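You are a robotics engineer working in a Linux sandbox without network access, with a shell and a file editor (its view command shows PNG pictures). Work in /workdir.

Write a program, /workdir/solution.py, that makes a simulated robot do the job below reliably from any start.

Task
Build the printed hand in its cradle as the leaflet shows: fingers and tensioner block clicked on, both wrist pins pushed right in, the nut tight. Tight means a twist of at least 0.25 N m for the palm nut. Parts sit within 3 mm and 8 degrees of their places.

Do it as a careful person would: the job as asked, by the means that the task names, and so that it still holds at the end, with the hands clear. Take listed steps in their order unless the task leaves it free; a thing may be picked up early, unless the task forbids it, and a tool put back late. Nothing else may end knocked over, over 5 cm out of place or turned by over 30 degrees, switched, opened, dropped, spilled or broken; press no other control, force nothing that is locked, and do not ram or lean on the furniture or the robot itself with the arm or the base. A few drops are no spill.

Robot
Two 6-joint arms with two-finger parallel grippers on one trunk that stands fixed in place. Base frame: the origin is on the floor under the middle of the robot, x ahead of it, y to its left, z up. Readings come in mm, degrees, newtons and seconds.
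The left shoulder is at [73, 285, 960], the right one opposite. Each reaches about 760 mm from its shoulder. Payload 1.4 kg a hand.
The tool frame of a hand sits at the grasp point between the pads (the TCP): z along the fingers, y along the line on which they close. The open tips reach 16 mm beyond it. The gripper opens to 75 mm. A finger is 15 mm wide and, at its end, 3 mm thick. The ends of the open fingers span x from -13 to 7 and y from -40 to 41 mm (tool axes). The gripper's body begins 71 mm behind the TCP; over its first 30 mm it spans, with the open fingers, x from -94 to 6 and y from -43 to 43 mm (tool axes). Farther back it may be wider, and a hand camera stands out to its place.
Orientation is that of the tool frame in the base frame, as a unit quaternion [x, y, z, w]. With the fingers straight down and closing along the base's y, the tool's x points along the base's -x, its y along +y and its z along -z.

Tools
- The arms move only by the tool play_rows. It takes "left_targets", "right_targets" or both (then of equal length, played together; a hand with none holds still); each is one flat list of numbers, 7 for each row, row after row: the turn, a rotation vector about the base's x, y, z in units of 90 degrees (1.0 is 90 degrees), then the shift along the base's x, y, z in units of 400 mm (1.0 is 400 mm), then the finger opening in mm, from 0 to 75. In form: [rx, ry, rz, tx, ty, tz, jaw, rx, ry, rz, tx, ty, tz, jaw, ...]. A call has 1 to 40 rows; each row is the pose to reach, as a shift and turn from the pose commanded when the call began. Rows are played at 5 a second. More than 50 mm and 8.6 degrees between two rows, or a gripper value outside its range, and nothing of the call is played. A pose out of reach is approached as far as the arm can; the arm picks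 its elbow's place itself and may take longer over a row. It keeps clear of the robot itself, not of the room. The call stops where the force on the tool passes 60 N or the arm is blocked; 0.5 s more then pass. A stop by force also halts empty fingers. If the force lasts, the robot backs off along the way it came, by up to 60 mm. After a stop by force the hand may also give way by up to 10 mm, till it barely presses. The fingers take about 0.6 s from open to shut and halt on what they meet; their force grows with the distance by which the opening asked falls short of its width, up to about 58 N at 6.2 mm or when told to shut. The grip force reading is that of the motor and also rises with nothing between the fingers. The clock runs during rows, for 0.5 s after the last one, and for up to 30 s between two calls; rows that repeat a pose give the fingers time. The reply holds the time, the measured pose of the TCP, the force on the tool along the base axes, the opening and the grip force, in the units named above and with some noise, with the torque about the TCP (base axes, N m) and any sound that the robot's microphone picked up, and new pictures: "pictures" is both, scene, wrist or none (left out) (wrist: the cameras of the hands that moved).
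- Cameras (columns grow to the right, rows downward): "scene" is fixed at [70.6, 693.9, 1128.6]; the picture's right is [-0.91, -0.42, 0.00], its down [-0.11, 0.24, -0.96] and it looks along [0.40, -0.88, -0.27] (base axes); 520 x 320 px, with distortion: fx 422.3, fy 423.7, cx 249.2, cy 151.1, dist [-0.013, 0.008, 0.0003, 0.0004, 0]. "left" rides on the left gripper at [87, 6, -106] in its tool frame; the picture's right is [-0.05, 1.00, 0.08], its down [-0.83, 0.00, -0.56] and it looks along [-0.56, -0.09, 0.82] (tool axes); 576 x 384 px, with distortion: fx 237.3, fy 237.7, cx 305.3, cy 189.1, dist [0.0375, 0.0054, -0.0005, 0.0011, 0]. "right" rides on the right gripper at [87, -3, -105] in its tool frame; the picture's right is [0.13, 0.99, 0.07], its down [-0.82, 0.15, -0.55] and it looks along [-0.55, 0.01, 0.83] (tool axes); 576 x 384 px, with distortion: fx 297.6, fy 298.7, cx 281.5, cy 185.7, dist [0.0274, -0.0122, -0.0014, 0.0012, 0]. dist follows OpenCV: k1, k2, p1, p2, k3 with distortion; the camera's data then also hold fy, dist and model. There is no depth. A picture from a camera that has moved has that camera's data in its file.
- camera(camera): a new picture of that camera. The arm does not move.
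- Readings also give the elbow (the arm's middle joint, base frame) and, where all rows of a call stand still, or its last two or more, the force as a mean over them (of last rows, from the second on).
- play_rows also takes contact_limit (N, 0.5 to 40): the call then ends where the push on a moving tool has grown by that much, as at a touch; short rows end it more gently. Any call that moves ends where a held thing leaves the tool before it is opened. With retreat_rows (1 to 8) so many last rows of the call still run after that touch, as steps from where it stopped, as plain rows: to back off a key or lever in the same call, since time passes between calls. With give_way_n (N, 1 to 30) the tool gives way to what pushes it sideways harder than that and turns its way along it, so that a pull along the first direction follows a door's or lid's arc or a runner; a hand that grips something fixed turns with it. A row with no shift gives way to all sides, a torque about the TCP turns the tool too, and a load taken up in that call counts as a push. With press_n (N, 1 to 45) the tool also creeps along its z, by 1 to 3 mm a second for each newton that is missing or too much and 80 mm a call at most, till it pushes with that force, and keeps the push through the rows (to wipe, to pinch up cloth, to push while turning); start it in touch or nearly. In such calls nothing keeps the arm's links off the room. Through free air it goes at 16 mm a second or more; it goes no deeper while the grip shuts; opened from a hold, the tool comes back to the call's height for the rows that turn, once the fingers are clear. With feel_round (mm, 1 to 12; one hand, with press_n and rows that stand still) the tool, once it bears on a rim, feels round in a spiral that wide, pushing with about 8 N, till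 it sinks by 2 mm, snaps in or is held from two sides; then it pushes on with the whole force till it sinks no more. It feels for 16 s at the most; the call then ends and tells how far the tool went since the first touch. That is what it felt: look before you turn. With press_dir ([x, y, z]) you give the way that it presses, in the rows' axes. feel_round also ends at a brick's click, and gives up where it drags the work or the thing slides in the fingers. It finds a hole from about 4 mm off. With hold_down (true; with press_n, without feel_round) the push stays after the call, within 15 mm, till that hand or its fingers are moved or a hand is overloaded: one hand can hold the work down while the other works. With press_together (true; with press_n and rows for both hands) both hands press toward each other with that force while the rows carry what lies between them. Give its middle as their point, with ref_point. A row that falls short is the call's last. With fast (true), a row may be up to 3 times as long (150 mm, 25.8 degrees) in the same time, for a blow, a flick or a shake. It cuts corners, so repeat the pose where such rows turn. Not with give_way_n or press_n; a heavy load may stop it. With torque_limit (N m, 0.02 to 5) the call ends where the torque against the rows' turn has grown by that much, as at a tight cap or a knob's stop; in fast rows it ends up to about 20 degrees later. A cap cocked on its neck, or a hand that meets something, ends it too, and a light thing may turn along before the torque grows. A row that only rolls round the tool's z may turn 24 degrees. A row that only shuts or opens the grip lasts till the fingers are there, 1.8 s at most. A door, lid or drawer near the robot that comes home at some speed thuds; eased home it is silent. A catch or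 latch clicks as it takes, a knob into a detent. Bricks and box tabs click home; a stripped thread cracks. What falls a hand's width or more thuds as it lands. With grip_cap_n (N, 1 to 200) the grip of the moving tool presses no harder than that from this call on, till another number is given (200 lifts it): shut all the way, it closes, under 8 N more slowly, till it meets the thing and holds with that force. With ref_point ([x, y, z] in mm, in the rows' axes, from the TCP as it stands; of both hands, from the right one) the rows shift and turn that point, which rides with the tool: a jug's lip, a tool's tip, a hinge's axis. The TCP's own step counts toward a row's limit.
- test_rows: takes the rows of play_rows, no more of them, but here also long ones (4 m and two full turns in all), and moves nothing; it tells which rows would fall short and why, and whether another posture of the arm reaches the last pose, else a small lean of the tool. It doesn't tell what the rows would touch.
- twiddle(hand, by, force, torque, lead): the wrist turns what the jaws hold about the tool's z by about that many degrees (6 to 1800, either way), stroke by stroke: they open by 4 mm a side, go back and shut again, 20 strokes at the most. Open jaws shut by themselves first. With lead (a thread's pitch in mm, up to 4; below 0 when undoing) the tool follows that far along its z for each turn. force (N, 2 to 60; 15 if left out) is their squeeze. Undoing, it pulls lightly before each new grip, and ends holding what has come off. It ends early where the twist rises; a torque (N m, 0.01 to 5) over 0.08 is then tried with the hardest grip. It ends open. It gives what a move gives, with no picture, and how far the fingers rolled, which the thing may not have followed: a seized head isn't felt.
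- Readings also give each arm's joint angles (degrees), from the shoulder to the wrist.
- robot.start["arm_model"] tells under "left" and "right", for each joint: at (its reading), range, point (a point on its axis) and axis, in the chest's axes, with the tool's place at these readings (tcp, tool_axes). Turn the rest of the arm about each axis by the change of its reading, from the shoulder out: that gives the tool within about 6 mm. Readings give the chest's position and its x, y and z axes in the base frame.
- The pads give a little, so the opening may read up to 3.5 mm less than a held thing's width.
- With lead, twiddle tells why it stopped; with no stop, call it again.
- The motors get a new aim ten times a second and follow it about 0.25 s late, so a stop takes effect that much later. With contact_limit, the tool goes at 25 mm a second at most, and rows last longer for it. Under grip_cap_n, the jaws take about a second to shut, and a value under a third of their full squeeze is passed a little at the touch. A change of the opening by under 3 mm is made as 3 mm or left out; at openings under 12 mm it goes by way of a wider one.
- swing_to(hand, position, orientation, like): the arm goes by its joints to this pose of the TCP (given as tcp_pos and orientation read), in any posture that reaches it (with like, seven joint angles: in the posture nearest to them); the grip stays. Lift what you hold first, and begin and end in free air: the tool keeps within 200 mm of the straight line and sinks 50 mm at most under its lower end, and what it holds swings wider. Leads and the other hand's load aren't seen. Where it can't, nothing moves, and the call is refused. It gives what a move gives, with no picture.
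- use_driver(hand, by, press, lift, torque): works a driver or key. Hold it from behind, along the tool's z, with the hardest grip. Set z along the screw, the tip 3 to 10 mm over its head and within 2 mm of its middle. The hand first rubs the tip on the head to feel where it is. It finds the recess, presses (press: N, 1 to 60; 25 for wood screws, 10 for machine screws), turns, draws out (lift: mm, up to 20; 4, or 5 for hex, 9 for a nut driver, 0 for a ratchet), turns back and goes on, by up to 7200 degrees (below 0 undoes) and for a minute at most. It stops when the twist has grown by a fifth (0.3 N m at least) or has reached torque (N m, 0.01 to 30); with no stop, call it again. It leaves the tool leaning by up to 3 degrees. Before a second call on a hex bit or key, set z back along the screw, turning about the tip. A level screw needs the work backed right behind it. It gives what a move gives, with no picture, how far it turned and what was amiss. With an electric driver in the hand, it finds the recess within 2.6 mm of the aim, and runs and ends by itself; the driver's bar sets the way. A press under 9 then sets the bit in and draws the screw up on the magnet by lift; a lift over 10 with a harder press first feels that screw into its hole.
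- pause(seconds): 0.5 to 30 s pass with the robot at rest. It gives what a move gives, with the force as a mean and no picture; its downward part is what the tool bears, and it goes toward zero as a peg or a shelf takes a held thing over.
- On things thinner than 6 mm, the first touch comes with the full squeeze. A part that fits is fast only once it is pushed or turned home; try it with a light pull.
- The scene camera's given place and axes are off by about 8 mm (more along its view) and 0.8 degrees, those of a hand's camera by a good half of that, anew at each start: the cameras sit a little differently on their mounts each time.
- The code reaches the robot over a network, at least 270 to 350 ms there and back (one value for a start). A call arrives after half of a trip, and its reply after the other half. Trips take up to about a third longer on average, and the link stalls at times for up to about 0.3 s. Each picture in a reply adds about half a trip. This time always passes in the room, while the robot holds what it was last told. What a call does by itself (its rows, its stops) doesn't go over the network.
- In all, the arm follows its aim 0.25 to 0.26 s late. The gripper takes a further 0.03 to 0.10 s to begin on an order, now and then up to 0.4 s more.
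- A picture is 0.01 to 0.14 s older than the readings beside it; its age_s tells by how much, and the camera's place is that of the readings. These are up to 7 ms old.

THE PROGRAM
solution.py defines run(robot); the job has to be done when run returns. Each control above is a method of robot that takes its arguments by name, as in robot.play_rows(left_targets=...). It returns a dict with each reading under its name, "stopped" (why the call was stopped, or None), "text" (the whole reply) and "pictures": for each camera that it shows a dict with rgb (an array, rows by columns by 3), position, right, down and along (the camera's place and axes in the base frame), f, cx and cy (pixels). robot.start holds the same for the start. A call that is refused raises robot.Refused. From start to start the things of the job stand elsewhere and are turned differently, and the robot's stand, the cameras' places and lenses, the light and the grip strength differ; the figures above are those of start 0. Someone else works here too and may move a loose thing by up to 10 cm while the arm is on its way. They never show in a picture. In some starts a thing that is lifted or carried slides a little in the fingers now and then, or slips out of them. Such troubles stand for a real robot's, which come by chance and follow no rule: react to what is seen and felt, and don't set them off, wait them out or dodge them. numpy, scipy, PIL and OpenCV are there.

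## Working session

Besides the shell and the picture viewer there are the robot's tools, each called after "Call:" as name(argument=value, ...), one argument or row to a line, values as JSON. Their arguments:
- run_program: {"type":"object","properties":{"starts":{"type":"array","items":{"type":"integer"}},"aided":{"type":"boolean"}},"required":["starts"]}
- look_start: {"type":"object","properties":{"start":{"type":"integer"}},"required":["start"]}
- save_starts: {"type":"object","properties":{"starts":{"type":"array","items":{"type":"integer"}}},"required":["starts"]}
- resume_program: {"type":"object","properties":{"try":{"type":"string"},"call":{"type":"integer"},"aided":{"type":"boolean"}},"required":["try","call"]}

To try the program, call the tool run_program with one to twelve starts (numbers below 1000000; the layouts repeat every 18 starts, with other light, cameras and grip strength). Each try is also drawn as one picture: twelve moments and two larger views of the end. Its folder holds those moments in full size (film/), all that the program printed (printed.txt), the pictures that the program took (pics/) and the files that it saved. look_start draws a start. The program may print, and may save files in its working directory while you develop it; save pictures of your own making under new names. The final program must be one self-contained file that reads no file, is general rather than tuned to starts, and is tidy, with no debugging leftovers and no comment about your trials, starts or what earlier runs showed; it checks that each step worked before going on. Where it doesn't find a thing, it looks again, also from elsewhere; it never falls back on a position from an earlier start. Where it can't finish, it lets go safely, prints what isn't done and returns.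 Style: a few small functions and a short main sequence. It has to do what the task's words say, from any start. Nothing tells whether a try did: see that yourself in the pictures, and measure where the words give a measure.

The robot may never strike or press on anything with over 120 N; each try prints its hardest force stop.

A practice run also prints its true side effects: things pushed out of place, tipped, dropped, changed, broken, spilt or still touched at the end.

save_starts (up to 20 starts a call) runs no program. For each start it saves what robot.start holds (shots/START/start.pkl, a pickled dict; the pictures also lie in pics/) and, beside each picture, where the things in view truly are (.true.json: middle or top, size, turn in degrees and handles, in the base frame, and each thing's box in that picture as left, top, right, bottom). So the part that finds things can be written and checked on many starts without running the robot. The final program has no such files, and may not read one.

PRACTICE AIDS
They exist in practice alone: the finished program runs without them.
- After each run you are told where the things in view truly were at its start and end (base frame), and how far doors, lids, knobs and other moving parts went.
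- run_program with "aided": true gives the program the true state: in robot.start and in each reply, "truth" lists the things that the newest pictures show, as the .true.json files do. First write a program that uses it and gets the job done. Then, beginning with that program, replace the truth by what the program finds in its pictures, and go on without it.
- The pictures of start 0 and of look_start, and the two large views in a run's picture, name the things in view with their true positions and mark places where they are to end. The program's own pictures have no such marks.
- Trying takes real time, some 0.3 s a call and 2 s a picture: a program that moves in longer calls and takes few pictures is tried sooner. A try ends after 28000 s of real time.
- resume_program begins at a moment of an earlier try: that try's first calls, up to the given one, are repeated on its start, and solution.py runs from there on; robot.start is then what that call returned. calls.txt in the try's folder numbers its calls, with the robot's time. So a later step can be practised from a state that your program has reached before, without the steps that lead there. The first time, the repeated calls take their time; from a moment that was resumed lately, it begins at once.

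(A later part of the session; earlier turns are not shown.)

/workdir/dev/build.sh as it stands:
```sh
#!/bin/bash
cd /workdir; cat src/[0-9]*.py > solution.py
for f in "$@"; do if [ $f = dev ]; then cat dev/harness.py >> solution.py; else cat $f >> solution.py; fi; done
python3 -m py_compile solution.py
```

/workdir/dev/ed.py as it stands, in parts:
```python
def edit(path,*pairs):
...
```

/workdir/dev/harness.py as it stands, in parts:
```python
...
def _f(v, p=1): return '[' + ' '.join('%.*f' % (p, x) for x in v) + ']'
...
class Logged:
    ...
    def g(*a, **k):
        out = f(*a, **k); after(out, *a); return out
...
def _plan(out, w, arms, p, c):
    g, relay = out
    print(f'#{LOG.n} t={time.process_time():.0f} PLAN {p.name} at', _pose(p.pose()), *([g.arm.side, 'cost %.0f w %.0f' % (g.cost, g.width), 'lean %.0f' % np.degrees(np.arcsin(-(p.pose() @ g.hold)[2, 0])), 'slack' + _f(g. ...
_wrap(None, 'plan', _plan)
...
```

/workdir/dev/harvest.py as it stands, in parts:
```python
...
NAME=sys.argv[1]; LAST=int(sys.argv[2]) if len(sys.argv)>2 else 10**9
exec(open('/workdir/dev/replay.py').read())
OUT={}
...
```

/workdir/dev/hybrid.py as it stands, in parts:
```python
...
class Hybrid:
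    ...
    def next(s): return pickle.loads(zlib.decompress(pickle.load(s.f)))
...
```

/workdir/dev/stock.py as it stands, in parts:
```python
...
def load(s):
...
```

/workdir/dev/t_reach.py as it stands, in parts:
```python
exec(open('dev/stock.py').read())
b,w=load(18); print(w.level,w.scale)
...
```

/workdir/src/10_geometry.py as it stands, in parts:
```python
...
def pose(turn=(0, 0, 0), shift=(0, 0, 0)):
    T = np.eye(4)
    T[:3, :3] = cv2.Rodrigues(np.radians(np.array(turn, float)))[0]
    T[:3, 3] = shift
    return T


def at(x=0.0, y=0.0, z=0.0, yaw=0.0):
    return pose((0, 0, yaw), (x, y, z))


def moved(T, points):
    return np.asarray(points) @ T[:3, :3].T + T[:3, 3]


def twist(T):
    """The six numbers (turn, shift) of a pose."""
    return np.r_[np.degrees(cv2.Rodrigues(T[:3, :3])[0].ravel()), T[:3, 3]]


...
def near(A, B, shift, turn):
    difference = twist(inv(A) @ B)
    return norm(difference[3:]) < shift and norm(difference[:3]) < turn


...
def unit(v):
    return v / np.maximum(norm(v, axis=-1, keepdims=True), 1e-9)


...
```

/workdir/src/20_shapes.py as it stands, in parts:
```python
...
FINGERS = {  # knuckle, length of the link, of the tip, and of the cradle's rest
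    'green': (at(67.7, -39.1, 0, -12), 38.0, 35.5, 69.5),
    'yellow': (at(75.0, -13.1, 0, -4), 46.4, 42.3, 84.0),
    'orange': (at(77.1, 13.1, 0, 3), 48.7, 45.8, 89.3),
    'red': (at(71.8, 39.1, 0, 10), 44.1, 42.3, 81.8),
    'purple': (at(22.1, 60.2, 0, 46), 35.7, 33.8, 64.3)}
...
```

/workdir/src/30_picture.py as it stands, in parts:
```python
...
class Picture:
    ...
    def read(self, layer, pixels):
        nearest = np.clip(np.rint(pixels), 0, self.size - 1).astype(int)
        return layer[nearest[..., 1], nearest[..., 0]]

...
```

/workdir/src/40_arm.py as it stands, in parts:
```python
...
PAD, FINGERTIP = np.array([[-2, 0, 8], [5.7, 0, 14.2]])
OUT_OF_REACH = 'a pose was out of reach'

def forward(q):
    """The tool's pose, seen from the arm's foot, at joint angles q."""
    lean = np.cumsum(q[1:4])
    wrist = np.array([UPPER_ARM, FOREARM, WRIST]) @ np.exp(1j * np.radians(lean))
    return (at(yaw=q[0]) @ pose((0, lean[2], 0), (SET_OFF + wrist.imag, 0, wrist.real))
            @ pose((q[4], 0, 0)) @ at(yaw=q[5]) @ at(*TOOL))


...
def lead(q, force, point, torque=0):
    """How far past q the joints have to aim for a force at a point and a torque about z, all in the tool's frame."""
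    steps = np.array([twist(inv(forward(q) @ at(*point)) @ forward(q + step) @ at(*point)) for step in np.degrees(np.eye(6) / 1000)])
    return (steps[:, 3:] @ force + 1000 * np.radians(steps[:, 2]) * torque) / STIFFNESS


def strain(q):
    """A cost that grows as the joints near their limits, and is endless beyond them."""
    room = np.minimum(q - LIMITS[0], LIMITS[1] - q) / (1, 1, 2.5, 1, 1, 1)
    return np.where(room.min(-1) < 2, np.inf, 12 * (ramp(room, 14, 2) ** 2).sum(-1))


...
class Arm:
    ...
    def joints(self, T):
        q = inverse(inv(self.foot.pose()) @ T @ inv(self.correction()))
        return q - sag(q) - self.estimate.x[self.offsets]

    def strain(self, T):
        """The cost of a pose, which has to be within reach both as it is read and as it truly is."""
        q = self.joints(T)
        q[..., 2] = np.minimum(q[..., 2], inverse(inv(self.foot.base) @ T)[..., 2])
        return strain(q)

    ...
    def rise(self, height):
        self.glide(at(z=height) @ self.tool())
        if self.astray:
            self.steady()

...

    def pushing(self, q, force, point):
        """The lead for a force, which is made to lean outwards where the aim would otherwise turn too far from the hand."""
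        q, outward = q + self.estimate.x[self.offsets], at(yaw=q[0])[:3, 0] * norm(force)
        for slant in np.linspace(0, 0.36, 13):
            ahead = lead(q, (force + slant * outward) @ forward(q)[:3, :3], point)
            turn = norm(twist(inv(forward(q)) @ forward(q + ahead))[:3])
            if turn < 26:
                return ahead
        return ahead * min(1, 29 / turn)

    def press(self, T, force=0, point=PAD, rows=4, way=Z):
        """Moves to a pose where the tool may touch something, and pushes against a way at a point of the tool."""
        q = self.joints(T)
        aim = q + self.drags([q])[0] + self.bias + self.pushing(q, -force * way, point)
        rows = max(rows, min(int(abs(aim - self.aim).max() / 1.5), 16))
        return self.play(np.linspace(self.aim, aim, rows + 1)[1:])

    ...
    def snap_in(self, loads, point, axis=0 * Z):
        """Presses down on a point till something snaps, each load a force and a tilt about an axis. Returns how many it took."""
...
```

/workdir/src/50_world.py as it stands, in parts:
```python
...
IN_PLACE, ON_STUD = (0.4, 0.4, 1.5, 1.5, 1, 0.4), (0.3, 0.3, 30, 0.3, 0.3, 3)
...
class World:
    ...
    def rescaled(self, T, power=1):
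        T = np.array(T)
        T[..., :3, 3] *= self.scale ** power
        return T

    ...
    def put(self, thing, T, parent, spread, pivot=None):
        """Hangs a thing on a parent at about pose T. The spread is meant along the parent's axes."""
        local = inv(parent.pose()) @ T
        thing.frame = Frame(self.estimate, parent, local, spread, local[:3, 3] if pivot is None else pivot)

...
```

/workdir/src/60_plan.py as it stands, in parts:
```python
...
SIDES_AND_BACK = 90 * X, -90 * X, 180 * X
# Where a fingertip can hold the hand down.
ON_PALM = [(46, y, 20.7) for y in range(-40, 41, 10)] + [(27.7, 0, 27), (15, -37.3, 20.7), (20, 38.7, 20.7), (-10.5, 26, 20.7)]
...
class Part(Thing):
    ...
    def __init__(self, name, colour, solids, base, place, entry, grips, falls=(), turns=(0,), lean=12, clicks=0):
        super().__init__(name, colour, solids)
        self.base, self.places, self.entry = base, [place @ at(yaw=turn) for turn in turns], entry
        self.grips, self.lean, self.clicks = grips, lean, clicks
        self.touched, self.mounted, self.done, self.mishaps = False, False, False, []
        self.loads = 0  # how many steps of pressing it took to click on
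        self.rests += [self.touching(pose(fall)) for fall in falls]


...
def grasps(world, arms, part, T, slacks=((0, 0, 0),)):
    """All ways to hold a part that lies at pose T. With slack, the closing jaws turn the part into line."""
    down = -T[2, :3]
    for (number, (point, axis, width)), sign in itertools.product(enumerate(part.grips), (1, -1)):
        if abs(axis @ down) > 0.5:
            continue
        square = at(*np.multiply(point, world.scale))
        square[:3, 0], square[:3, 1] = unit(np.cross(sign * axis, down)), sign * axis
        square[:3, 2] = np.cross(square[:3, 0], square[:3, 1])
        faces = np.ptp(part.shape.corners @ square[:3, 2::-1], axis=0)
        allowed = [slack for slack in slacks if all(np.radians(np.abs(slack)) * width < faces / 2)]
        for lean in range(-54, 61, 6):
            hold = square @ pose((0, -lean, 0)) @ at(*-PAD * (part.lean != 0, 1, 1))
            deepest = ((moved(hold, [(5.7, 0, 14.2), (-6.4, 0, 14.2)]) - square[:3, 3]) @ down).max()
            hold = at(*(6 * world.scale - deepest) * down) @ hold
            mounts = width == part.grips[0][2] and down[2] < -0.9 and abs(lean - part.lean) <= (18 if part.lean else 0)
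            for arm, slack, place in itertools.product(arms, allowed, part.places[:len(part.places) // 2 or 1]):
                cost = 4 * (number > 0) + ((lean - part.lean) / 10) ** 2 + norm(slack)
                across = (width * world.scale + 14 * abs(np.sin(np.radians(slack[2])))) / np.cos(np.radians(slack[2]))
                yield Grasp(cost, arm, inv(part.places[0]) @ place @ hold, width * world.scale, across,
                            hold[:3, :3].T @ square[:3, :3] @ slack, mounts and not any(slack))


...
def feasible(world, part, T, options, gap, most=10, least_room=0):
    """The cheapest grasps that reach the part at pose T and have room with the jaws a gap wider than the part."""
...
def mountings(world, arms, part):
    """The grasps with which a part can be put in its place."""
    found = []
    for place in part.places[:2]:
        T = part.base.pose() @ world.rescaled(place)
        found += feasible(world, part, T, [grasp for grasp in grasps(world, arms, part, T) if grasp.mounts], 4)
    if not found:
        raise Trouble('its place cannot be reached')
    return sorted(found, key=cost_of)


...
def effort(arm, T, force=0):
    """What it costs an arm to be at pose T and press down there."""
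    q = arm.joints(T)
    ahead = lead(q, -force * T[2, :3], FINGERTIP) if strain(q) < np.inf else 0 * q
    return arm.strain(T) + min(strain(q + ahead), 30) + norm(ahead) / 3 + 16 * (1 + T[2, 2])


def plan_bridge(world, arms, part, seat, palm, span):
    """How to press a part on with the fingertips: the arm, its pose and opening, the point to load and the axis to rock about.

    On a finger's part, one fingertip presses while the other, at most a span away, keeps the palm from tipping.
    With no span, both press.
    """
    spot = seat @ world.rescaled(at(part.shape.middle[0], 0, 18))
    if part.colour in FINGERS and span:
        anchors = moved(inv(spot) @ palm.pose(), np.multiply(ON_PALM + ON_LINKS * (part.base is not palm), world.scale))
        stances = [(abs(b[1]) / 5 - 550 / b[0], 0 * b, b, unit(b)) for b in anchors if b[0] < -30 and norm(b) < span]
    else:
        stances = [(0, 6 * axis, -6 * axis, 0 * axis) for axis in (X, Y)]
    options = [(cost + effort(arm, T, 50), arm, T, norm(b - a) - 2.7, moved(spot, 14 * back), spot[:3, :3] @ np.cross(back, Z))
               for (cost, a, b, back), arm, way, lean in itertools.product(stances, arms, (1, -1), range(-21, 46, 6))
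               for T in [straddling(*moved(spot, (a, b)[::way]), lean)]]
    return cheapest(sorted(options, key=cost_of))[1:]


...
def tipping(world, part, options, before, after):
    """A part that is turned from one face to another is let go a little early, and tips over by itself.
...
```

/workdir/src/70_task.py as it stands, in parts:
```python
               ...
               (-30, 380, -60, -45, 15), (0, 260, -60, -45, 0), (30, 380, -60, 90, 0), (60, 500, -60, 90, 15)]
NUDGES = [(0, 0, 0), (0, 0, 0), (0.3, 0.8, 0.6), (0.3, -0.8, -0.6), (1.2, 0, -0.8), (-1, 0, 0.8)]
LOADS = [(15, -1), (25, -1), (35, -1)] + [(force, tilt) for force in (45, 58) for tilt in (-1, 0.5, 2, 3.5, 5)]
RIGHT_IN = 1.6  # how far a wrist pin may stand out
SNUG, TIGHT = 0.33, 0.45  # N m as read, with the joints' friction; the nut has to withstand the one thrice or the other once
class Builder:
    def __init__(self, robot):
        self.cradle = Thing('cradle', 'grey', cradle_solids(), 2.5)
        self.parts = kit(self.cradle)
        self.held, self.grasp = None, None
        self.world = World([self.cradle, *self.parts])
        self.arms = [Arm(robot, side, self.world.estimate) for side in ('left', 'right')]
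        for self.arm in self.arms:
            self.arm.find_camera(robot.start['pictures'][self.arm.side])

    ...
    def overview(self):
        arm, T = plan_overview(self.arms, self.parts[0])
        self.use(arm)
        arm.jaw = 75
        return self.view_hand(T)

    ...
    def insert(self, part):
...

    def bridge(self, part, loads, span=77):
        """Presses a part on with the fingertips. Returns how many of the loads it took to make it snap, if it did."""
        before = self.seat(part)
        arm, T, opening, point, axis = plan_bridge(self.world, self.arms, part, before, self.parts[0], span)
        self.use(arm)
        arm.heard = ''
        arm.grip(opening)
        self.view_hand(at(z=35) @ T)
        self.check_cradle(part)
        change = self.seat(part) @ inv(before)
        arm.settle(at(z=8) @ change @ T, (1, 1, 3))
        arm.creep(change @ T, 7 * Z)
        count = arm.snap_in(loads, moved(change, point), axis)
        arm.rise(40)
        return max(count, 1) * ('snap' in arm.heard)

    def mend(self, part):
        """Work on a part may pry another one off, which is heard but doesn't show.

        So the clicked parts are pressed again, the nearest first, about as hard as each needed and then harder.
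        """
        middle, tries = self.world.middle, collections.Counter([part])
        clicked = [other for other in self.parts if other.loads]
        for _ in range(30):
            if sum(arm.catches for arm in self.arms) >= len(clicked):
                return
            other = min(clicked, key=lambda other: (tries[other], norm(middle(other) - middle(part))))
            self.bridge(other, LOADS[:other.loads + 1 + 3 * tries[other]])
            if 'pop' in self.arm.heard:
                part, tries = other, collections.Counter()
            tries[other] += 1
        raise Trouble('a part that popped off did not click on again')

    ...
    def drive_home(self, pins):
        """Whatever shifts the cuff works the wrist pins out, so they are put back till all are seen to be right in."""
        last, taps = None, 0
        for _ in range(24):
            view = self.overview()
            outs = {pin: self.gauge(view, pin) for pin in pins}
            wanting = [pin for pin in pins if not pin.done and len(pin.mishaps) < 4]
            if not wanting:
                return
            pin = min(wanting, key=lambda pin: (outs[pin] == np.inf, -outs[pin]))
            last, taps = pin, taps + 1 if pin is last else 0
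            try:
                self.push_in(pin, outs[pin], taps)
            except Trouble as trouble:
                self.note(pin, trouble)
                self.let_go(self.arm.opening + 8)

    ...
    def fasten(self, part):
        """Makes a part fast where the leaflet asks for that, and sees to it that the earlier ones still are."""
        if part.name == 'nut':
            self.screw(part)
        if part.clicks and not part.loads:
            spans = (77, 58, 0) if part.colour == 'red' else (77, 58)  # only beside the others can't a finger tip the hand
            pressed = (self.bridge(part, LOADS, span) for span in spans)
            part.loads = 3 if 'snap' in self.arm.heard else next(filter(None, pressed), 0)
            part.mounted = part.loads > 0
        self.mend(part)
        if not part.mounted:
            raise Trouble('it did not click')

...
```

```bash
cd /workdir && awk '/#17[0-9][0-9] |#1[89][0-9][0-9] |#20[0-9][0-9] |^[a-zA-Z]/' runs/042_start174/log.txt | awk '/PLAN first wrist/{f=1} f' | grep -v "press\|SEAT 0" | cut -c1-190 | head -120
```

```text
#1701 t=522 PLAN first wrist pin at [339 148 752 140 1] left cost 0 w 18 lean -18  relay [351 98 752 120 0]
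  #1703 confirm True e=0.58 c=0.76 lat 0.1 ray 0.5 rot 1.6 | true [0.9 -0.3 -0.8] 139 90
  #1706 confirm True e=0.56 c=0.94 lat 0.5 ray 1.0 rot 1.3 | true [1.2 -0.7 -0.8] 139 90
  #1712 hold w=17.0 e=0.62 c=0.89 lat 0.4 ray -2.0 rot 0.6 [-0.2 -0.7 -0.1 -0.8 -0.3 -0.2] | true [1.1 0.9 0.6] 165 90
  #1714 hold w=17.0 e=0.55 c=0.83 lat 0.4 ray 0.6 rot 1.3 [0.1 -0.4 -1.0 -0.9 -0.4 -0.2] | true [1.6 0.2 0.2] 84 89
#1718 t=553 PLAN first wrist pin at [351 98 752 120 0] right cost 2 w 18 lean -24  
  #1724 confirm True e=0.68 c=0.64 lat 2.8 ray 0.7 rot 2.5 | true [2.4 -1.5 -0.9] 119 90
  #1727 confirm True e=0.62 c=0.78 lat 0.8 ray 2.7 rot 2.5 | true [2.4 -2.2 -0.9] 119 90
  #1732 hold w=17.0 e=0.61 c=0.62 lat 1.4 ray 0.6 rot 2.5 [0.0 -2.2 -0.2 -1.4 -0.1 -0.5] | true [1.3 -2.3 -0.6] -107 90
  #1734 hold w=17.0 e=0.65 c=0.68 lat 0.7 ray 1.6 rot 3.3 [-0.1 0.5 -0.4 -2.4 -0.1 -0.8] | true [0.5 -0.3 -1.6] -79 92
  #1736 hold w=17.0 e=0.61 c=0.70 lat 0.1 ray 3.0 rot 1.1 [-0.2 0.9 -0.5 -2.5 -0.1 -0.7] | true [1.6 -0.6 -1.1] -16 90
  #1745 hold w=17.0 e=0.55 c=0.35 lat 0.4 ray -1.5 rot 1.2 [-0.1 1.0 -0.5 -2.5 -0.1 -0.7] | true [1.2 -0.6 -0.8] -2 90
  #1745 LOWER first wrist pin [-0.3 -1.7 -0.2 0.4 1.0 1.1] base [-0.6 0.2 1.1 -0.3 -0.9 0.1]
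  #1750 RESULT first wrist pin e=0.42 c=0.48 lat 0.8 ray -0.2 rot 2.1 [0.0 -0.0 -1.0 -0.2 -0.7 0.0] | true [-0.1 -0.6 -0.4] -15 96
  #1750 FAST first wrist pin True real=4203
  #1752 GAUGE first wrist pin -1.5 e=0.43 cuff [-0.3 0.5 0.7 -0.8 0.2 0.1] | true [0.4 -1.0 -0.7] -15 96
#1752 t=616 PLAN second wrist pin at [483 290 752 75 0] left cost 0 w 18 lean -18  relay [351 98 752 120 0]
  #1758 confirm True e=0.53 c=0.71 lat 0.5 ray 0.8 rot 2.3 | true [0.7 -0.1 -1.0] -105 90
  #1761 confirm True e=0.55 c=0.83 lat 1.8 ray 0.2 rot 1.6 | true [0.6 -1.8 -1.0] -105 90
  #1766 hold w=17.2 e=0.48 c=0.72 lat 1.3 ray -0.6 rot 1.1 [0.4 0.7 -0.6 -0.3 -0.4 -0.4] | true [0.5 -1.6 -2.5] 157 90
  #1768 hold w=17.2 e=0.53 c=0.83 lat 0.1 ray -0.8 rot 0.4 [0.2 0.8 -0.5 -0.4 -0.4 -0.5] | true [2.4 -0.4 -1.5] -74 89
#1772 t=648 PLAN second wrist pin at [351 98 752 120 0] right cost 15 w 18 lean -6  
  #1778 confirm True e=0.54 c=0.97 lat 1.4 ray 2.5 rot 1.8 | true [2.3 -0.8 -0.9] -61 90
  #1781 confirm True e=0.51 c=0.99 lat 0.9 ray 5.8 rot 1.3 | true [2.5 -1.7 -0.9] -61 90
  #1786 hold w=17.2 e=0.57 c=0.98 lat 2.0 ray 6.5 rot 1.6 [-1.0 0.2 0.4 -3.0 0.0 1.9] | true [0.7 0.2 1.8] 19 90
  #1789 hold w=17.2 e=0.56 c=0.97 lat 0.8 ray 3.5 rot 2.7 [-1.0 -0.1 2.2 -3.1 0.3 1.9] | true [0.7 -2.2 1.8] 33 87
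  #1791 hold w=17.2 e=0.60 c=0.98 lat 0.4 ray 1.9 rot 1.5 [-1.4 -0.1 1.8 -3.1 0.1 2.0] | true [1.8 -1.7 2.2] 7 90
  #1797 hold w=17.0 e=0.60 c=0.98 lat 0.3 ray 2.6 rot 1.2 [-1.6 0.0 2.1 -3.2 0.1 2.0] | true [1.6 -1.2 1.6] 26 89
  #1797 LOWER second wrist pin [0.4 0.4 1.5 -16.0 -2.0 1.7] base [0.0 0.4 -0.5 -0.6 -0.8 0.2]
  #1799 hold w=17.0 e=0.54 c=0.96 lat 0.3 ray 0.4 rot 1.3 [-1.8 -0.8 2.7 -3.0 0.2 2.1] | true [1.4 -1.0 2.0] 17 90
  #1801 hold w=17.0 e=0.53 c=0.97 lat 0.2 ray 1.0 rot 0.6 [-1.9 -1.0 2.6 -3.0 0.1 2.1] | true [2.3 -1.3 3.0] -8 91
  #1809 hold w=17.0 e=0.52 c=0.97 lat 0.0 ray 0.6 rot 0.6 [-1.8 -1.0 2.7 -3.0 0.1 2.1] | true [1.3 -0.9 2.5] 9 90
  #1809 LOWER second wrist pin [0.6 -0.2 0.3 -13.4 -0.6 0.4] base [0.8 -0.1 -0.4 -0.6 -0.2 0.3]
  #1811 hold w=17.0 e=0.58 c=0.97 lat 0.1 ray 0.4 rot 0.5 [-1.9 -1.2 2.6 -3.0 0.1 2.1] | true [1.6 -1.0 2.3] -7 91
  #1813 hold w=17.0 e=0.50 c=0.96 lat 0.1 ray 0.0 rot 1.1 [-2.1 -1.6 2.7 -2.9 0.1 2.1] | true [2.2 -1.7 2.8] -9 91
  #1825 hold w=17.0 e=0.57 c=0.97 lat 0.1 ray 0.6 rot 0.7 [-2.0 -1.5 2.6 -3.0 0.1 2.1] | true [1.4 -0.8 2.2] 5 90
  #1825 LOWER second wrist pin [1.0 0.9 1.8 -15.9 -1.2 0.9] base [0.1 0.3 -2.1 0.7 1.0 0.1]
  #1827 hold w=17.0 e=0.58 c=0.97 lat 0.1 ray 0.8 rot 0.8 [-2.3 -1.1 2.5 -3.0 0.1 2.2] | true [1.8 -1.4 2.8] -1 90
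  #1829 hold w=17.0 e=0.56 c=0.97 lat 0.4 ray 0.2 rot 1.7 [-2.4 -1.2 1.8 -3.0 0.0 2.2] | true [1.6 -1.8 2.8] -23 91
  #1838 hold w=17.0 e=0.59 c=0.97 lat 0.1 ray 0.2 rot 0.5 [-2.5 -1.3 1.8 -3.1 0.0 2.1] | true [1.2 -0.6 2.1] 7 90
  #1838 LOWER second wrist pin [1.4 0.6 0.7 -15.7 -2.3 3.1] base [0.3 0.6 -2.0 0.1 1.2 0.1]
  #1840 hold w=17.0 e=0.60 c=0.97 lat 0.0 ray 1.3 rot 0.5 [-2.7 -1.1 1.9 -3.1 -0.0 2.2] | true [2.0 -1.1 2.2] 0 90
  #1843 hold w=17.0 e=0.53 c=0.97 lat 0.2 ray 1.3 rot 0.5 [-2.7 -1.0 1.8 -3.1 -0.1 2.2] | true [1.3 -1.7 2.4] -8 91
  #1850 hold w=17.0 e=0.55 c=0.97 lat 0.2 ray 0.2 rot 0.7 [-2.8 -1.2 1.9 -3.1 -0.1 2.2] | true [1.8 -0.8 2.6] 1 90
  #1850 LOWER second wrist pin [0.8 0.4 0.5 -15.9 -1.1 2.5] base [0.1 0.3 -2.1 0.3 1.0 0.1]
  #1852 hold w=17.0 e=0.55 c=0.97 lat 0.2 ray 2.5 rot 0.6 [-2.8 -1.1 1.5 -3.3 -0.1 2.2] | true [1.1 -1.8 2.1] -2 91
  #1854 hold w=17.0 e=0.53 c=0.97 lat 0.2 ray 0.2 rot 0.4 [-2.8 -1.2 1.6 -3.2 -0.1 2.2] | true [1.8 -1.5 3.2] -7 91
  #1869 hold w=17.0 e=0.57 c=0.97 lat 0.2 ray 0.4 rot 0.7 [-3.0 -1.2 1.7 -3.2 -0.1 2.2] | true [1.8 -0.8 2.8] 4 90
  #1869 LOWER second wrist pin [0.9 0.7 0.6 -16.0 -2.0 2.2] base [0.2 0.4 -2.1 0.3 0.9 0.1]
second wrist pin: it did not go in
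  #1875 hold w=17.0 e=0.55 c=0.97 lat 0.7 ray -0.9 rot 3.8 [-1.7 -2.6 -0.6 -2.9 0.1 2.3] | true [1.0 0.7 2.6] 106 92
  #1881 confirm True e=0.56 c=0.90 lat 2.4 ray 1.3 rot 1.5 | true [-0.2 -0.3 -1.0] -136 90
  #1881 find second wrist pin 1v 0.39 [449 -460 752 40 0] | true [-0.9 0.3 -1.0] -136 90
#1884 t=889 PLAN second wrist pin at [449 -460 752 40 0] right cost 37 w 18 lean -6  
  #1887 confirm True e=0.51 c=0.90 lat 0.3 ray 2.3 rot 0.4 | true [-0.9 0.6 -1.0] -136 90
  #1890 confirm True e=0.54 c=0.97 lat 1.2 ray 2.2 rot 0.5 | true [-0.6 -0.6 -1.0] -136 90
  #1894 hold w=17.2 e=0.53 c=0.96 lat 1.4 ray -0.4 rot 4.8 [0.4 -2.6 -1.4 -1.0 0.0 -0.9] | true [0.1 -1.4 -0.2] -46 90
  #1898 hold w=17.2 e=0.51 c=0.95 lat 0.8 ray 4.5 rot 1.3 [0.5 -2.0 -1.0 -1.4 0.5 -1.1] | true [2.0 -0.6 0.3] 31 85
second wrist pin: the hand was held up
  #1914 hold w=17.2 e=0.56 c=0.97 lat 0.5 ray -0.4 rot 2.6 [0.1 -3.9 -1.7 -1.1 0.2 -1.0] | true [-0.1 -0.3 -0.0] 41 92
  #1920 confirm True e=0.57 c=0.90 lat 1.6 ray 1.7 rot 1.6 | true [0.3 0.6 -1.0] -136 90
  #1920 find second wrist pin 1v 0.38 [450 -461 752 40 0] | true [-0.4 1.3 -1.0] -136 90
#1923 t=965 PLAN second wrist pin at [450 -461 752 40 0] right cost 83 w 18 lean -6  
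  #1926 confirm True e=0.51 c=0.91 lat 1.4 ray 1.8 rot 0.7 | true [-1.0 0.1 -1.0] -136 90
  #1929 confirm True e=0.52 c=0.97 lat 0.3 ray 1.8 rot 2.1 | true [-0.9 -0.2 -1.0] -136 90
  #1933 hold w=17.2 e=0.52 c=0.96 lat 1.3 ray 0.0 rot 5.7 [0.3 -3.1 -2.4 -0.7 0.1 -1.1] | true [-0.4 -1.5 -0.3] 143 90
  #1937 hold w=17.2 e=0.56 c=0.96 lat 1.0 ray 5.4 rot 2.6 [0.4 -1.1 -1.6 -1.3 0.6 -1.2] | true [1.6 -0.3 0.0] 30 84
second wrist pin: the hand was held up
  #1953 hold w=17.2 e=0.56 c=0.97 lat 0.6 ray 0.5 rot 3.3 [-0.6 -1.3 -2.0 -1.3 0.2 -1.0] | true [-0.2 -0.4 -0.8] 90 91
  #1959 confirm True e=0.55 c=0.91 lat 3.9 ray 1.3 rot 2.1 | true [-0.6 -0.5 -1.0] -136 90
  #1959 find second wrist pin 1v 0.39 [452 -463 752 39 0] | true [-1.4 0.2 -1.0] -136 90
#1962 t=1044 PLAN second wrist pin at [452 -463 752 39 0] right cost 158 w 18 lean -6  
  #1965 confirm True e=0.51 c=0.90 lat 0.8 ray 2.2 rot 0.5 | true [-1.0 0.9 -1.0] -136 90
  #1968 confirm True e=0.52 c=0.97 lat 1.1 ray 1.6 rot 1.2 | true [-0.7 -0.2 -1.0] -136 90
  #1972 hold w=17.3 e=0.42 c=0.96 lat 1.1 ray 1.7 rot 2.6 [-0.1 -1.7 0.4 -0.3 0.4 -1.1] | true [-0.8 0.3 -0.6] -44 90
  #1976 hold w=17.2 e=0.54 c=0.94 lat 0.4 ray 2.9 rot 2.4 [-0.4 -2.7 -1.0 -0.3 0.2 -1.1] | true [0.9 -0.2 -0.2] 33 86
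second wrist pin: the hand was held up
  #1992 hold w=17.2 e=0.57 c=0.97 lat 0.5 ray -0.6 rot 2.9 [-0.5 -4.1 -2.5 -0.1 0.1 -1.0] | true [-0.1 -1.7 -0.8] 63 93
  #1998 confirm True e=0.55 c=0.90 lat 0.7 ray 2.1 rot 1.9 | true [0.6 0.8 -1.0] -137 90
  #1998 find second wrist pin 1v 0.40 [448 -461 752 44 0] | true [0.6 0.8 -1.0] -137 90
#2001 t=1120 PLAN second wrist pin at [448 -461 752 44 0] right cost 260 w 18 lean -6  
  #2004 confirm True e=0.55 c=0.89 lat 1.9 ray 2.0 rot 1.3 | true [-0.3 -0.8 -1.0] -137 90
  #2007 confirm True e=0.55 c=0.97 lat 0.4 ray 1.1 rot 3.5 | true [0.0 -1.0 -1.0] -137 90
  #2012 hold w=17.0 e=0.52 c=0.96 lat 1.2 ray 0.3 rot 4.1 [-0.5 -2.7 -0.3 -0.7 0.0 -1.1] | true [-0.6 -0.7 -0.5] -58 90
  #2016 hold w=17.0 e=0.53 c=0.96 lat 0.8 ray 2.0 rot 1.7 [-0.7 -2.9 1.1 -0.9 0.3 -1.2] | true [0.5 -0.5 -0.3] 25 87
  #2027 hold w=17.0 e=0.53 c=0.98 lat 0.1 ray 1.1 rot 0.7 [-0.7 -2.6 1.4 -1.0 0.3 -1.2] | true [1.5 -0.5 -0.0] -40 92
  #2039 hold w=17.0 e=0.65 c=0.51 lat 0.6 ray 1.5 rot 1.5 [-1.5 -2.4 1.4 -1.1 0.1 -1.1] | true [0.9 0.3 0.1] -24 91
  #2039 LOWER second wrist pin [0.4 1.0 -1.5 -0.7 -0.3 0.4] base [0.3 0.5 -0.6 -0.3 0.3 0.2]
  #2045 RESULT second wrist pin e=0.51 c=0.54 lat 1.5 ray -1.6 rot 4.8 [-0.1 -0.0 0.1 0.9 0.7 -0.1] | true [0.2 1.0 -1.1] -141 95
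  #2045 FAST second wrist pin True real=5656
  #2047 GAUGE first wrist pin 5.5 e=0.26 cuff [-0.2 0.1 -0.6 0.0 0.3 0.0] | true [-1.3 -0.7 -0.6] -36 103
  #2047 GAUGE second wrist pin -0.8 e=0.37 cuff [-0.2 0.1 -0.6 0.0 0.3 0.0] | true [0.3 0.3 -0.7] -141 95
  #2058 TAP first wrist pin
  #2060 GAUGE first wrist pin 1.5 e=0.41 cuff [-0.0 0.0 0.4 0.1 0.2 0.0] | true [-0.4 0.5 -0.6] -23 97
  #2060 GAUGE second wrist pin 1.5 e=0.32 cuff [-0.0 0.0 0.4 0.1 0.2 0.0] | true [-0.6 0.1 -0.5] -147 97
#2060 t=1225 PLAN tensioner block at [615 -415 744 -18 2] right cost 6 w 26 lean 31  
  #2062 confirm True e=0.67 c=0.52 lat 1.8 ray 0.5 rot 1.0 
  #2065 confirm True e=0.41 c=0.17 lat 2.8 ray -5.1 rot 2.1 
  #2070 hold w=25.3 e=0.52 c=0.09 lat 0.7 ray -6.6 rot 1.2 [0.1 1.2 0.1 1.9 0.2 -3.7] 
  #2072 hold w=25.3 e=0.64 c=0.58 lat 0.2 ray -0.4 rot 0.8 [0.1 0.4 0.1 1.9 0.2 -3.8] 
  #2074 hold w=25.3 e=0.71 c=0.54 lat 0.1 ray -0.9 rot 0.4 [0.2 0.3 0.1 2.0 0.2 -3.8] 
  #2083 hold w=25.3 e=0.71 c=0.53 lat 0.2 ray -2.6 rot 0.5 [0.2 0.5 0.1 2.1 0.2 -3.9] 
  #2083 LOWER tensioner block [0.0 -0.0 0.5 0.2 0.0 2.0] base [0.0 -0.1 -0.1 -0.6 -0.6 0.0]
  #2088 RESULT tensioner block e=0.76 c=0.64 lat 2.6 ray -0.8 rot 1.9 [-0.1 0.3 0.9 2.8 0.2 0.2] 
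  #2088 BRIDGE right [9] [26 34 79 63 3 17]
Not done: red tip, second wrist pin
```

```bash
cd /workdir && cat > /tmp/t_pin.py <<'E'
exec(open('dev/stock.py').read())
import io; OUT=sys.stdout; sys.stdout=io.StringIO()
for s in map(int,sys.argv[1:]):
  b_,w=load(s); palm=b_.parts[0]
  for n,part in enumerate(b_.parts):
    M=mountings(w,b_.arms,part); g=M[0]
    T=part.base.pose()@w.rescaled(part.places[0])
    way=part.base.pose()[:3,:3]@unit(part.entry); P=at(*way*(norm(part.entry)+9))@T@g.hold
    worst=max(float(g.arm.strain(P@pose((0,d,0),PAD)@at(*-PAD))) for d in (-3,3))
    if g.cost>8 or worst>12: print(s,part.name,g.arm.side,'cost %.0f'%g.cost,_f(g.arm.joints(T@g.hold),0),'hover',_f(g.arm.joints(P),0),'%.0f'%g.arm.strain(P),'worst %.0f'%worst,'| next',[(h.arm.side[0],round(h.cost),round(float(np.degrees(np.arcsin(-(T@h.hold)[2,0]))))) for h in M[:4]],file=OUT)
    w.put(part,T,part.base,IN_PLACE)
E
python3 /tmp/t_pin.py 18 19 20 21 22 23 24 25 26 29 30 32; sed -n '/#1894 hold/,/#1914 hold/p' runs/042_start174/log.txt | cut -c1-250
```

```text
29 green tip left cost 9 [-21 70 32 51 -1 -2] hover [-21 68 30 55 -1 -2] 4 worst inf | next [('l', 9, 30)]
29 yellow tip left cost 13 [-18 74 24 55 -4 -7] hover [-18 73 21 59 -4 -7] 10 worst inf | next [('l', 13, 30)]
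29 orange tip left cost 13 [-15 74 24 56 -6 -10] hover [-15 72 21 59 -6 -10] 9 worst inf | next [('l', 13, 30)]
29 nut left cost 2 [-23 49 62 72 0 124] hover [-23 48 61 74 0 124] inf worst inf | next [('l', 2, 0), ('l', 2, 0), ('l', 4, 0), ('l', 4, 0)]
29 first wrist pin left cost 7 [-32 63 44 79 -5 65] hover [-34 66 36 83 -5 62] 11 worst inf | next [('l', 7, -6)]
30 orange tip right cost 9 [23 68 32 55 7 8] hover [23 67 30 58 7 8] 4 worst inf | next [('r', 9, 30)]
30 red tip right cost 9 [25 68 33 54 5 5] hover [25 66 31 58 5 5] 4 worst inf | next [('r', 9, 30)]
30 second wrist pin right cost 12 [37 61 44 83 5 -62] hover [40 66 35 87 5 -60] inf worst inf | next [('r', 12, -6)]
  #1894 hold w=17.2 e=0.53 c=0.96 lat 1.4 ray -0.4 rot 4.8 [0.4 -2.6 -1.4 -1.0 0.0 -0.9] | true [0.1 -1.4 -0.2] -46 90
  #1898 hold w=17.2 e=0.51 c=0.95 lat 0.8 ray 4.5 rot 1.3 [0.5 -2.0 -1.0 -1.4 0.5 -1.1] | true [2.0 -0.6 0.3] 31 85
second wrist pin: the hand was held up
  #1914 hold w=17.2 e=0.56 c=0.97 lat 0.5 ray -0.4 rot 2.6 [0.1 -3.9 -1.7 -1.1 0.2 -1.0] | true [-0.1 -0.3 -0.0] 41 92
```

```bash
cd /workdir && sed -i 's/<= (18 if part.lean else 0)/<= (30 if part.lean else 0)/' src/60_plan.py && dev/build.sh dev && python3 /tmp/t_pin.py 18 19 20 21 22 23 24 25 26 29 30 32; cat dev/t_all.py
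```

```text
29 green tip left cost 8 [-21 63 48 36 -1 -2] hover [-21 61 47 39 -1 -2] 0 worst 1 | next [('l', 8, 36), ('l', 9, 30), ('l', 12, 42)]
29 yellow tip left cost 8 [-18 65 43 39 -4 -6] hover [-18 63 42 42 -4 -6] 1 worst 3 | next [('l', 8, 36), ('l', 11, 42), ('l', 13, 30)]
29 orange tip left cost 8 [-16 65 43 39 -7 -10] hover [-16 63 42 42 -7 -10] 1 worst 3 | next [('l', 8, 36), ('l', 11, 42), ('l', 13, 30)]
29 nut left cost 2 [-23 49 62 72 0 124] hover [-23 48 61 74 0 124] inf worst inf | next [('l', 2, 0), ('l', 2, 0), ('l', 4, 0), ('l', 4, 0)]
29 first wrist pin left cost 7 [-32 63 44 79 -5 65] hover [-34 66 36 83 -5 62] 11 worst inf | next [('l', 7, -6), ('l', 8, 0), ('l', 11, 6)]
30 orange tip right cost 8 [23 62 48 40 8 8] hover [23 60 47 43 8 8] 0 worst 1 | next [('r', 8, 36), ('r', 9, 30), ('r', 11, 42)]
30 red tip right cost 8 [26 61 49 39 6 4] hover [26 59 48 42 6 4] 0 worst 1 | next [('r', 8, 36), ('r', 9, 30), ('r', 11, 42)]
30 second wrist pin right cost 9 [36 57 51 77 -0 -64] hover [38 61 44 80 -0 -62] 5 worst 11 | next [('r', 9, 0), ('r', 11, 6), ('r', 12, -6)]
exec(open('dev/stock.py').read())
import io; OUT=sys.stdout; sys.stdout=io.StringIO()
for s in map(int,sys.argv[1:]):
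    b,w=load(s); out=[]
    for p in b.parts:
        seq=''
        try:
            for k in range(4):
                if not p.frame: seq='?'; g=mountings(w,b.arms,p)[0]; break
                g,relay=plan(w,b.arms,p,b.cradle); seq+='%s%.0f'%(g.arm.side[0],g.cost)+'DRAG'*(not g.width)
                g.arm.tool=lambda:p.pose()@g.hold; g.arm.opening=g.width; sh=plan_lift(w,g.arm,p); del g.arm.tool
                seq+='~%s'%_f(g.slack,0)*int(any(g.slack))+'^%.0f'%norm(sh[:2])*int(any(sh))
                if relay is None: break
                w.put(p,relay,w.table,ON_TABLE)
        except Trouble as t: seq+='FAIL'
        w.put(p,p.base.pose()@w.rescaled(p.places[0]),p.base,IN_PLACE)
        if p.clicks:
            arm,T,o,*a=plan_bridge(w,b.arms,p,p.pose(),b.parts[0],77)
            seq+='/%s%.0f,%.0f'%(arm.side[0].upper(),arm.strain(T),np.degrees(np.arccos(-T[2,2])))
        if p.name=='cuff':
            arm,T=plan_overview(b.arms,b.parts[0]); seq+='/O%s%.0f,%.0f,%.0f'%(arm.side[0].upper(),arm.strain(T),np.degrees(np.arccos(-T[2,2])),T[0,0])
        if p.name=='nut': seq+='/%d'%(7*len(plan_stroke(g.arm,p.pose()@at(z=7))))
        out.append(seq)
    print(s,*out,flush=True,file=OUT)
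```

```bash
cd /workdir && cp src/60_plan.py /tmp/plan_tmp.py && cp /tmp/src_042/60_plan.py src/60_plan.py && dev/build.sh dev && cat > /tmp/t_st.py <<'E'
exec(open('dev/stock.py').read())
import io, inspect; OUT=sys.stdout; sys.stdout=io.StringIO()
for s in map(int,sys.argv[1:]):
  b,w=load(s); out=[]; t0=time.process_time()
  for p in b.parts: w.put(p,p.base.pose()@w.rescaled(p.places[0]),p.base,IN_PLACE)
  for p in b.parts:
    if p.clicks:
      arm,T,o,*a=plan_bridge(w,b.arms,p,p.pose(),b.parts[0],*[77]*(not hasattr(p,'stances')))
      out.append('%s%.0f,%.0f'%(arm.side[0].upper(),o,np.degrees(np.arccos(-T[2,2]))))
  print(s,*out,'%.1fs'%(time.process_time()-t0),file=OUT)
E
python3 /tmp/t_st.py 18 19 20 21 22 23 24 25 26 29 30 32
cat > /tmp/e1.py <<'E'
import sys; sys.path.insert(0,'/workdir/dev')
from ed import edit
edit('src/40_arm.py',
(('    def pushing(self, q, force, point):','    def press(self'),'''    def pushing(self, q, force, point):
        """The lead for a force, and how far it would turn the aim from the hand. To lessen that, the force leans outwards."""
        q, outward = q + self.estimate.x[self.offsets], at(yaw=q[0])[:3, 0] * norm(force)
        for ahead in np.linspace(*(lead(q, (force + slant * outward) @ forward(q)[:3, :3], point) for slant in (0, 0.36)), 13):
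            turn = norm(twist(inv(forward(q)) @ forward(q + ahead))[:3])
            if turn < 26:
                break
        return ahead * MOST_LEAD / max(turn, MOST_LEAD), turn

'''),
('self.pushing(q, -force * way, point)','self.pushing(q, -force * way, point)[0]'),
("OUT_OF_REACH = ","MOST_LEAD = 29  # with its aim turned farther from the hand, an arm counts as blocked\nOUT_OF_REACH = "))
edit('src/60_plan.py',
('<= (18 if part.lean else 0)','<= (24 if part.lean else 0)'),
('''        T = part.base.pose() @ world.rescaled(place)
        found += feasible(world, part, T, [grasp for grasp in grasps(world, arms, part, T) if grasp.mounts], 4)
''','''        T, before = (part.base.pose() @ world.rescaled(at(*part.entry * share) @ place) for share in (0, 1.5))
        found += feasible(world, part, T, [grasp._replace(cost=1.5 * grasp.cost + min(grasp.arm.strain(before @ grasp.hold), 12))
                                           for grasp in grasps(world, arms, part, T) if grasp.mounts], 4)
'''),
("        self.loads = 0  # how many steps of pressing it took to click on\n","        self.stances, self.rocks = [], 0  # from where it has been pressed, and how much rocking it took to click on\n"),
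('''    ahead = lead(q, -force * T[2, :3], FINGERTIP) if strain(q) < np.inf else 0 * q
    return arm.strain(T) + min(strain(q + ahead), 30) + norm(ahead) / 3 + 16 * (1 + T[2, 2])
''','''    ahead, turn = arm.pushing(q, -force * Z, FINGERTIP) if strain(q) < np.inf else (0 * q, 0)
    return arm.strain(T) + min(strain(q + ahead), 30) + norm(ahead) / 3 + 4 * max(turn - 27, 0) + 16 * (1 + T[2, 2])
'''),
('part, seat, palm, span):','part, seat, palm):'),
('''while the other, at most a span away, keeps the palm from tipping.
    With no span, both press.
''','''while the other keeps the palm from tipping.
'''),
('in FINGERS and span:','in FINGERS:'),
('norm(b) < span]','norm(b) < 77]'),
('''    options = [(cost + effort(arm, T, 50), arm, T, norm(b - a) - 2.7, moved(spot, 14 * back), spot[:3, :3] @ np.cross(back, Z))
''','''    options = [(cost + effort(arm, T, HARD) + 3 * sum(near(T, tried, 4, 14) for tried in part.stances),
                arm, T, norm(b - a) - 2.7, moved(spot, 14 * back), spot[:3, :3] @ np.cross(back, Z))
'''),
("# Where a fingertip can hold","FIRMLY, HARD = 45, 55  # how the fingertips press, in N\n# Where a fingertip can hold"))
edit('src/70_task.py',
("LOADS = [(15, -1), (25, -1), (35, -1)] + [(force, tilt) for force in (45, 58) for tilt in (-1, 0.5, 2, 3.5, 5)]\n","TILTS = -1, 0.5, 2, 3.5, 5\n"),
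("(0.3, 0.8, 0.6), (0.3, -0.8, -0.6), (1.2, 0, -0.8), (-1, 0, 0.8)]","(0.3, 0.8, 0.8), (0.3, -0.8, -0.8), (1.2, 0, -2), (-1, 0, 1.6)]"),
('''    def bridge(self, part, loads, span=77):
        """Presses a part on with the fingertips. Returns how many of the loads it took to make it snap, if it did."""
''','''    def bridge(self, part, rocks):
        """Presses a part on with the fingertips, rocking the load over to it. Returns how much rocking made it snap, if any."""
'''),
("self.parts[0], span)\n","self.parts[0])\n        part.stances.append(T)\n"),
('''        count = arm.snap_in(loads, moved(change, point), axis)
        arm.rise(40)
        return max(count, 1) * ('snap' in arm.heard)
''','''        rising = [(force, TILTS[0]) for force in range(15, self.force, 10)]
        count = arm.snap_in(rising + [(self.force, tilt) for tilt in TILTS[:rocks]], moved(change, point), axis)
        arm.rise(40)
        if 'pop' in arm.heard or not (part.rocks or arm.heard):
            self.force = HARD
        return max(count - len(rising), 1) * ('snap' in arm.heard)
'''),
("if other.loads]","if other.rocks]"),
("self.bridge(other, LOADS[:other.loads + 1 + 3 * tries[other]])","self.bridge(other, other.rocks + 1 + tries[other])"),
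(("        if part.clicks and not part.loads:","        self.mend(part)\n        if not part.mounted"),'''        if part.clicks and not part.rocks:
            pressed = (self.bridge(part, len(TILTS)) for _ in range(3))
            part.rocks = 1 if 'snap' in self.arm.heard else next(filter(None, pressed), 0)
            part.mounted = part.rocks > 0
'''),
("self.held, self.grasp = None, None\n        self.world","self.held, self.grasp, self.force = None, None, FIRMLY\n        self.world"),
("len(pin.mishaps) < 4]","len(pin.mishaps) < 9]"))
E
python3 /tmp/e1.py && dev/build.sh dev && python3 /tmp/t_st.py 18 19 20 21 22 23 24 25 26 29 30 32; grep -n "def press" -B3 -A3 src/40_arm.py
```

```text
18 R67,9 R49,9 R52,9 R70,9 R61,9 R64,9 R59,21 R61,21 R73,15 R61,9 R9,9 2.2s
19 R60,15 R61,17 R64,17 R62,15 R55,9 R64,15 R68,15 R71,15 R65,9 R54,9 R9,9 2.9s
20 R60,15 R61,17 R64,16 R62,15 R54,9 R63,15 R67,15 R71,15 R65,15 R54,9 R9,9 2.8s
21 R60,15 R61,17 R64,16 R62,15 R54,9 R63,15 R67,15 R71,15 R65,9 R54,9 R9,9 2.9s
22 R63,9 R46,9 R67,16 R65,9 R57,9 R67,9 R71,9 R48,9 R69,9 R57,9 R9,9 2.4s
23 R65,15 R66,11 R69,16 R67,15 R59,9 R62,9 R73,9 R50,9 R71,9 R59,9 R9,9 2.4s
24 R62,28 R53,27 R72,27 R67,34 R55,15 R71,33 R71,45 R74,33 R68,45 R55,15 R9,9 1.9s
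25 L68,9 L49,15 L52,15 L70,9 L62,9 L65,9 L60,21 L61,21 L74,15 L62,9 L9,9 2.0s
26 R64,15 R65,17 R68,16 R66,15 R58,9 R67,15 R72,15 R48,9 R70,9 R58,9 R9,9 2.5s
29 L60,33 L52,33 L54,33 L71,34 L58,15 L41,45 L56,45 L58,45 L73,39 L58,15 L9,9 1.6s
30 R65,33 R66,40 R52,33 L67,39 R59,21 R68,33 R52,33 R59,39 L71,45 L59,21 R9,9 1.8s
32 L62,9 L44,15 L65,22 L63,9 L56,9 L58,9 L69,15 L73,15 L67,9 L56,9 L9,9 2.5s
18 R67,9 R49,9 R52,9 R70,9 R61,9 R64,15 R59,21 R61,21 R73,15 R61,15 R9,9 3.9s
19 R60,15 R61,17 R64,17 R62,15 R55,15 R64,15 R68,15 R71,9 R65,9 R54,9 R9,9 5.4s
20 R60,15 R61,17 R64,16 R62,15 R54,9 R63,15 R67,15 R71,15 R65,15 R54,9 R9,9 5.4s
21 R60,15 R61,17 R64,16 R62,15 R54,9 R63,15 R67,15 R71,15 R65,15 R54,9 R9,9 5.3s
22 R63,15 R46,9 R67,16 R65,15 R57,9 R60,9 R71,9 R48,15 R69,9 R57,15 R9,9 4.5s
23 R65,15 R66,17 R69,16 R67,15 R59,9 R62,9 R73,15 R50,15 R71,15 R59,9 R9,9 4.3s
24 R62,28 R73,27 R72,27 R48,27 R55,15 R71,27 R71,33 R74,33 R68,39 R55,15 R9,9 2.9s
25 L68,9 L49,15 L52,15 L70,9 L62,9 L65,9 L60,15 L61,21 L74,15 L62,9 L9,9 3.4s
26 R64,15 R65,17 R68,16 R66,15 R58,15 R61,15 R72,15 R48,9 R70,9 R58,9 R9,9 4.7s
29 L52,33 L52,33 L54,33 L71,34 L58,15 L63,33 L67,33 L73,33 L73,33 L58,15 L9,9 2.2s
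30 R65,27 R48,27 R52,33 L67,33 R59,21 R71,27 R52,33 R59,33 R71,33 L59,27 R9,9 3.0s
32 L62,9 L44,15 L47,15 L63,9 L56,9 L58,9 L69,15 L73,15 L67,15 L56,9 L9,9 4.4s
200-                break
201-        return ahead * MOST_LEAD / max(turn, MOST_LEAD), turn
202-
203:    def press(self, T, force=0, point=PAD, rows=4, way=Z):
204-        """Moves to a pose where the tool may touch something, and pushes against a way at a point of the tool."""
205-        q = self.joints(T)
206-        aim = q + self.drags([q])[0] + self.bias + self.pushing(q, -force * way, point)[0]
```

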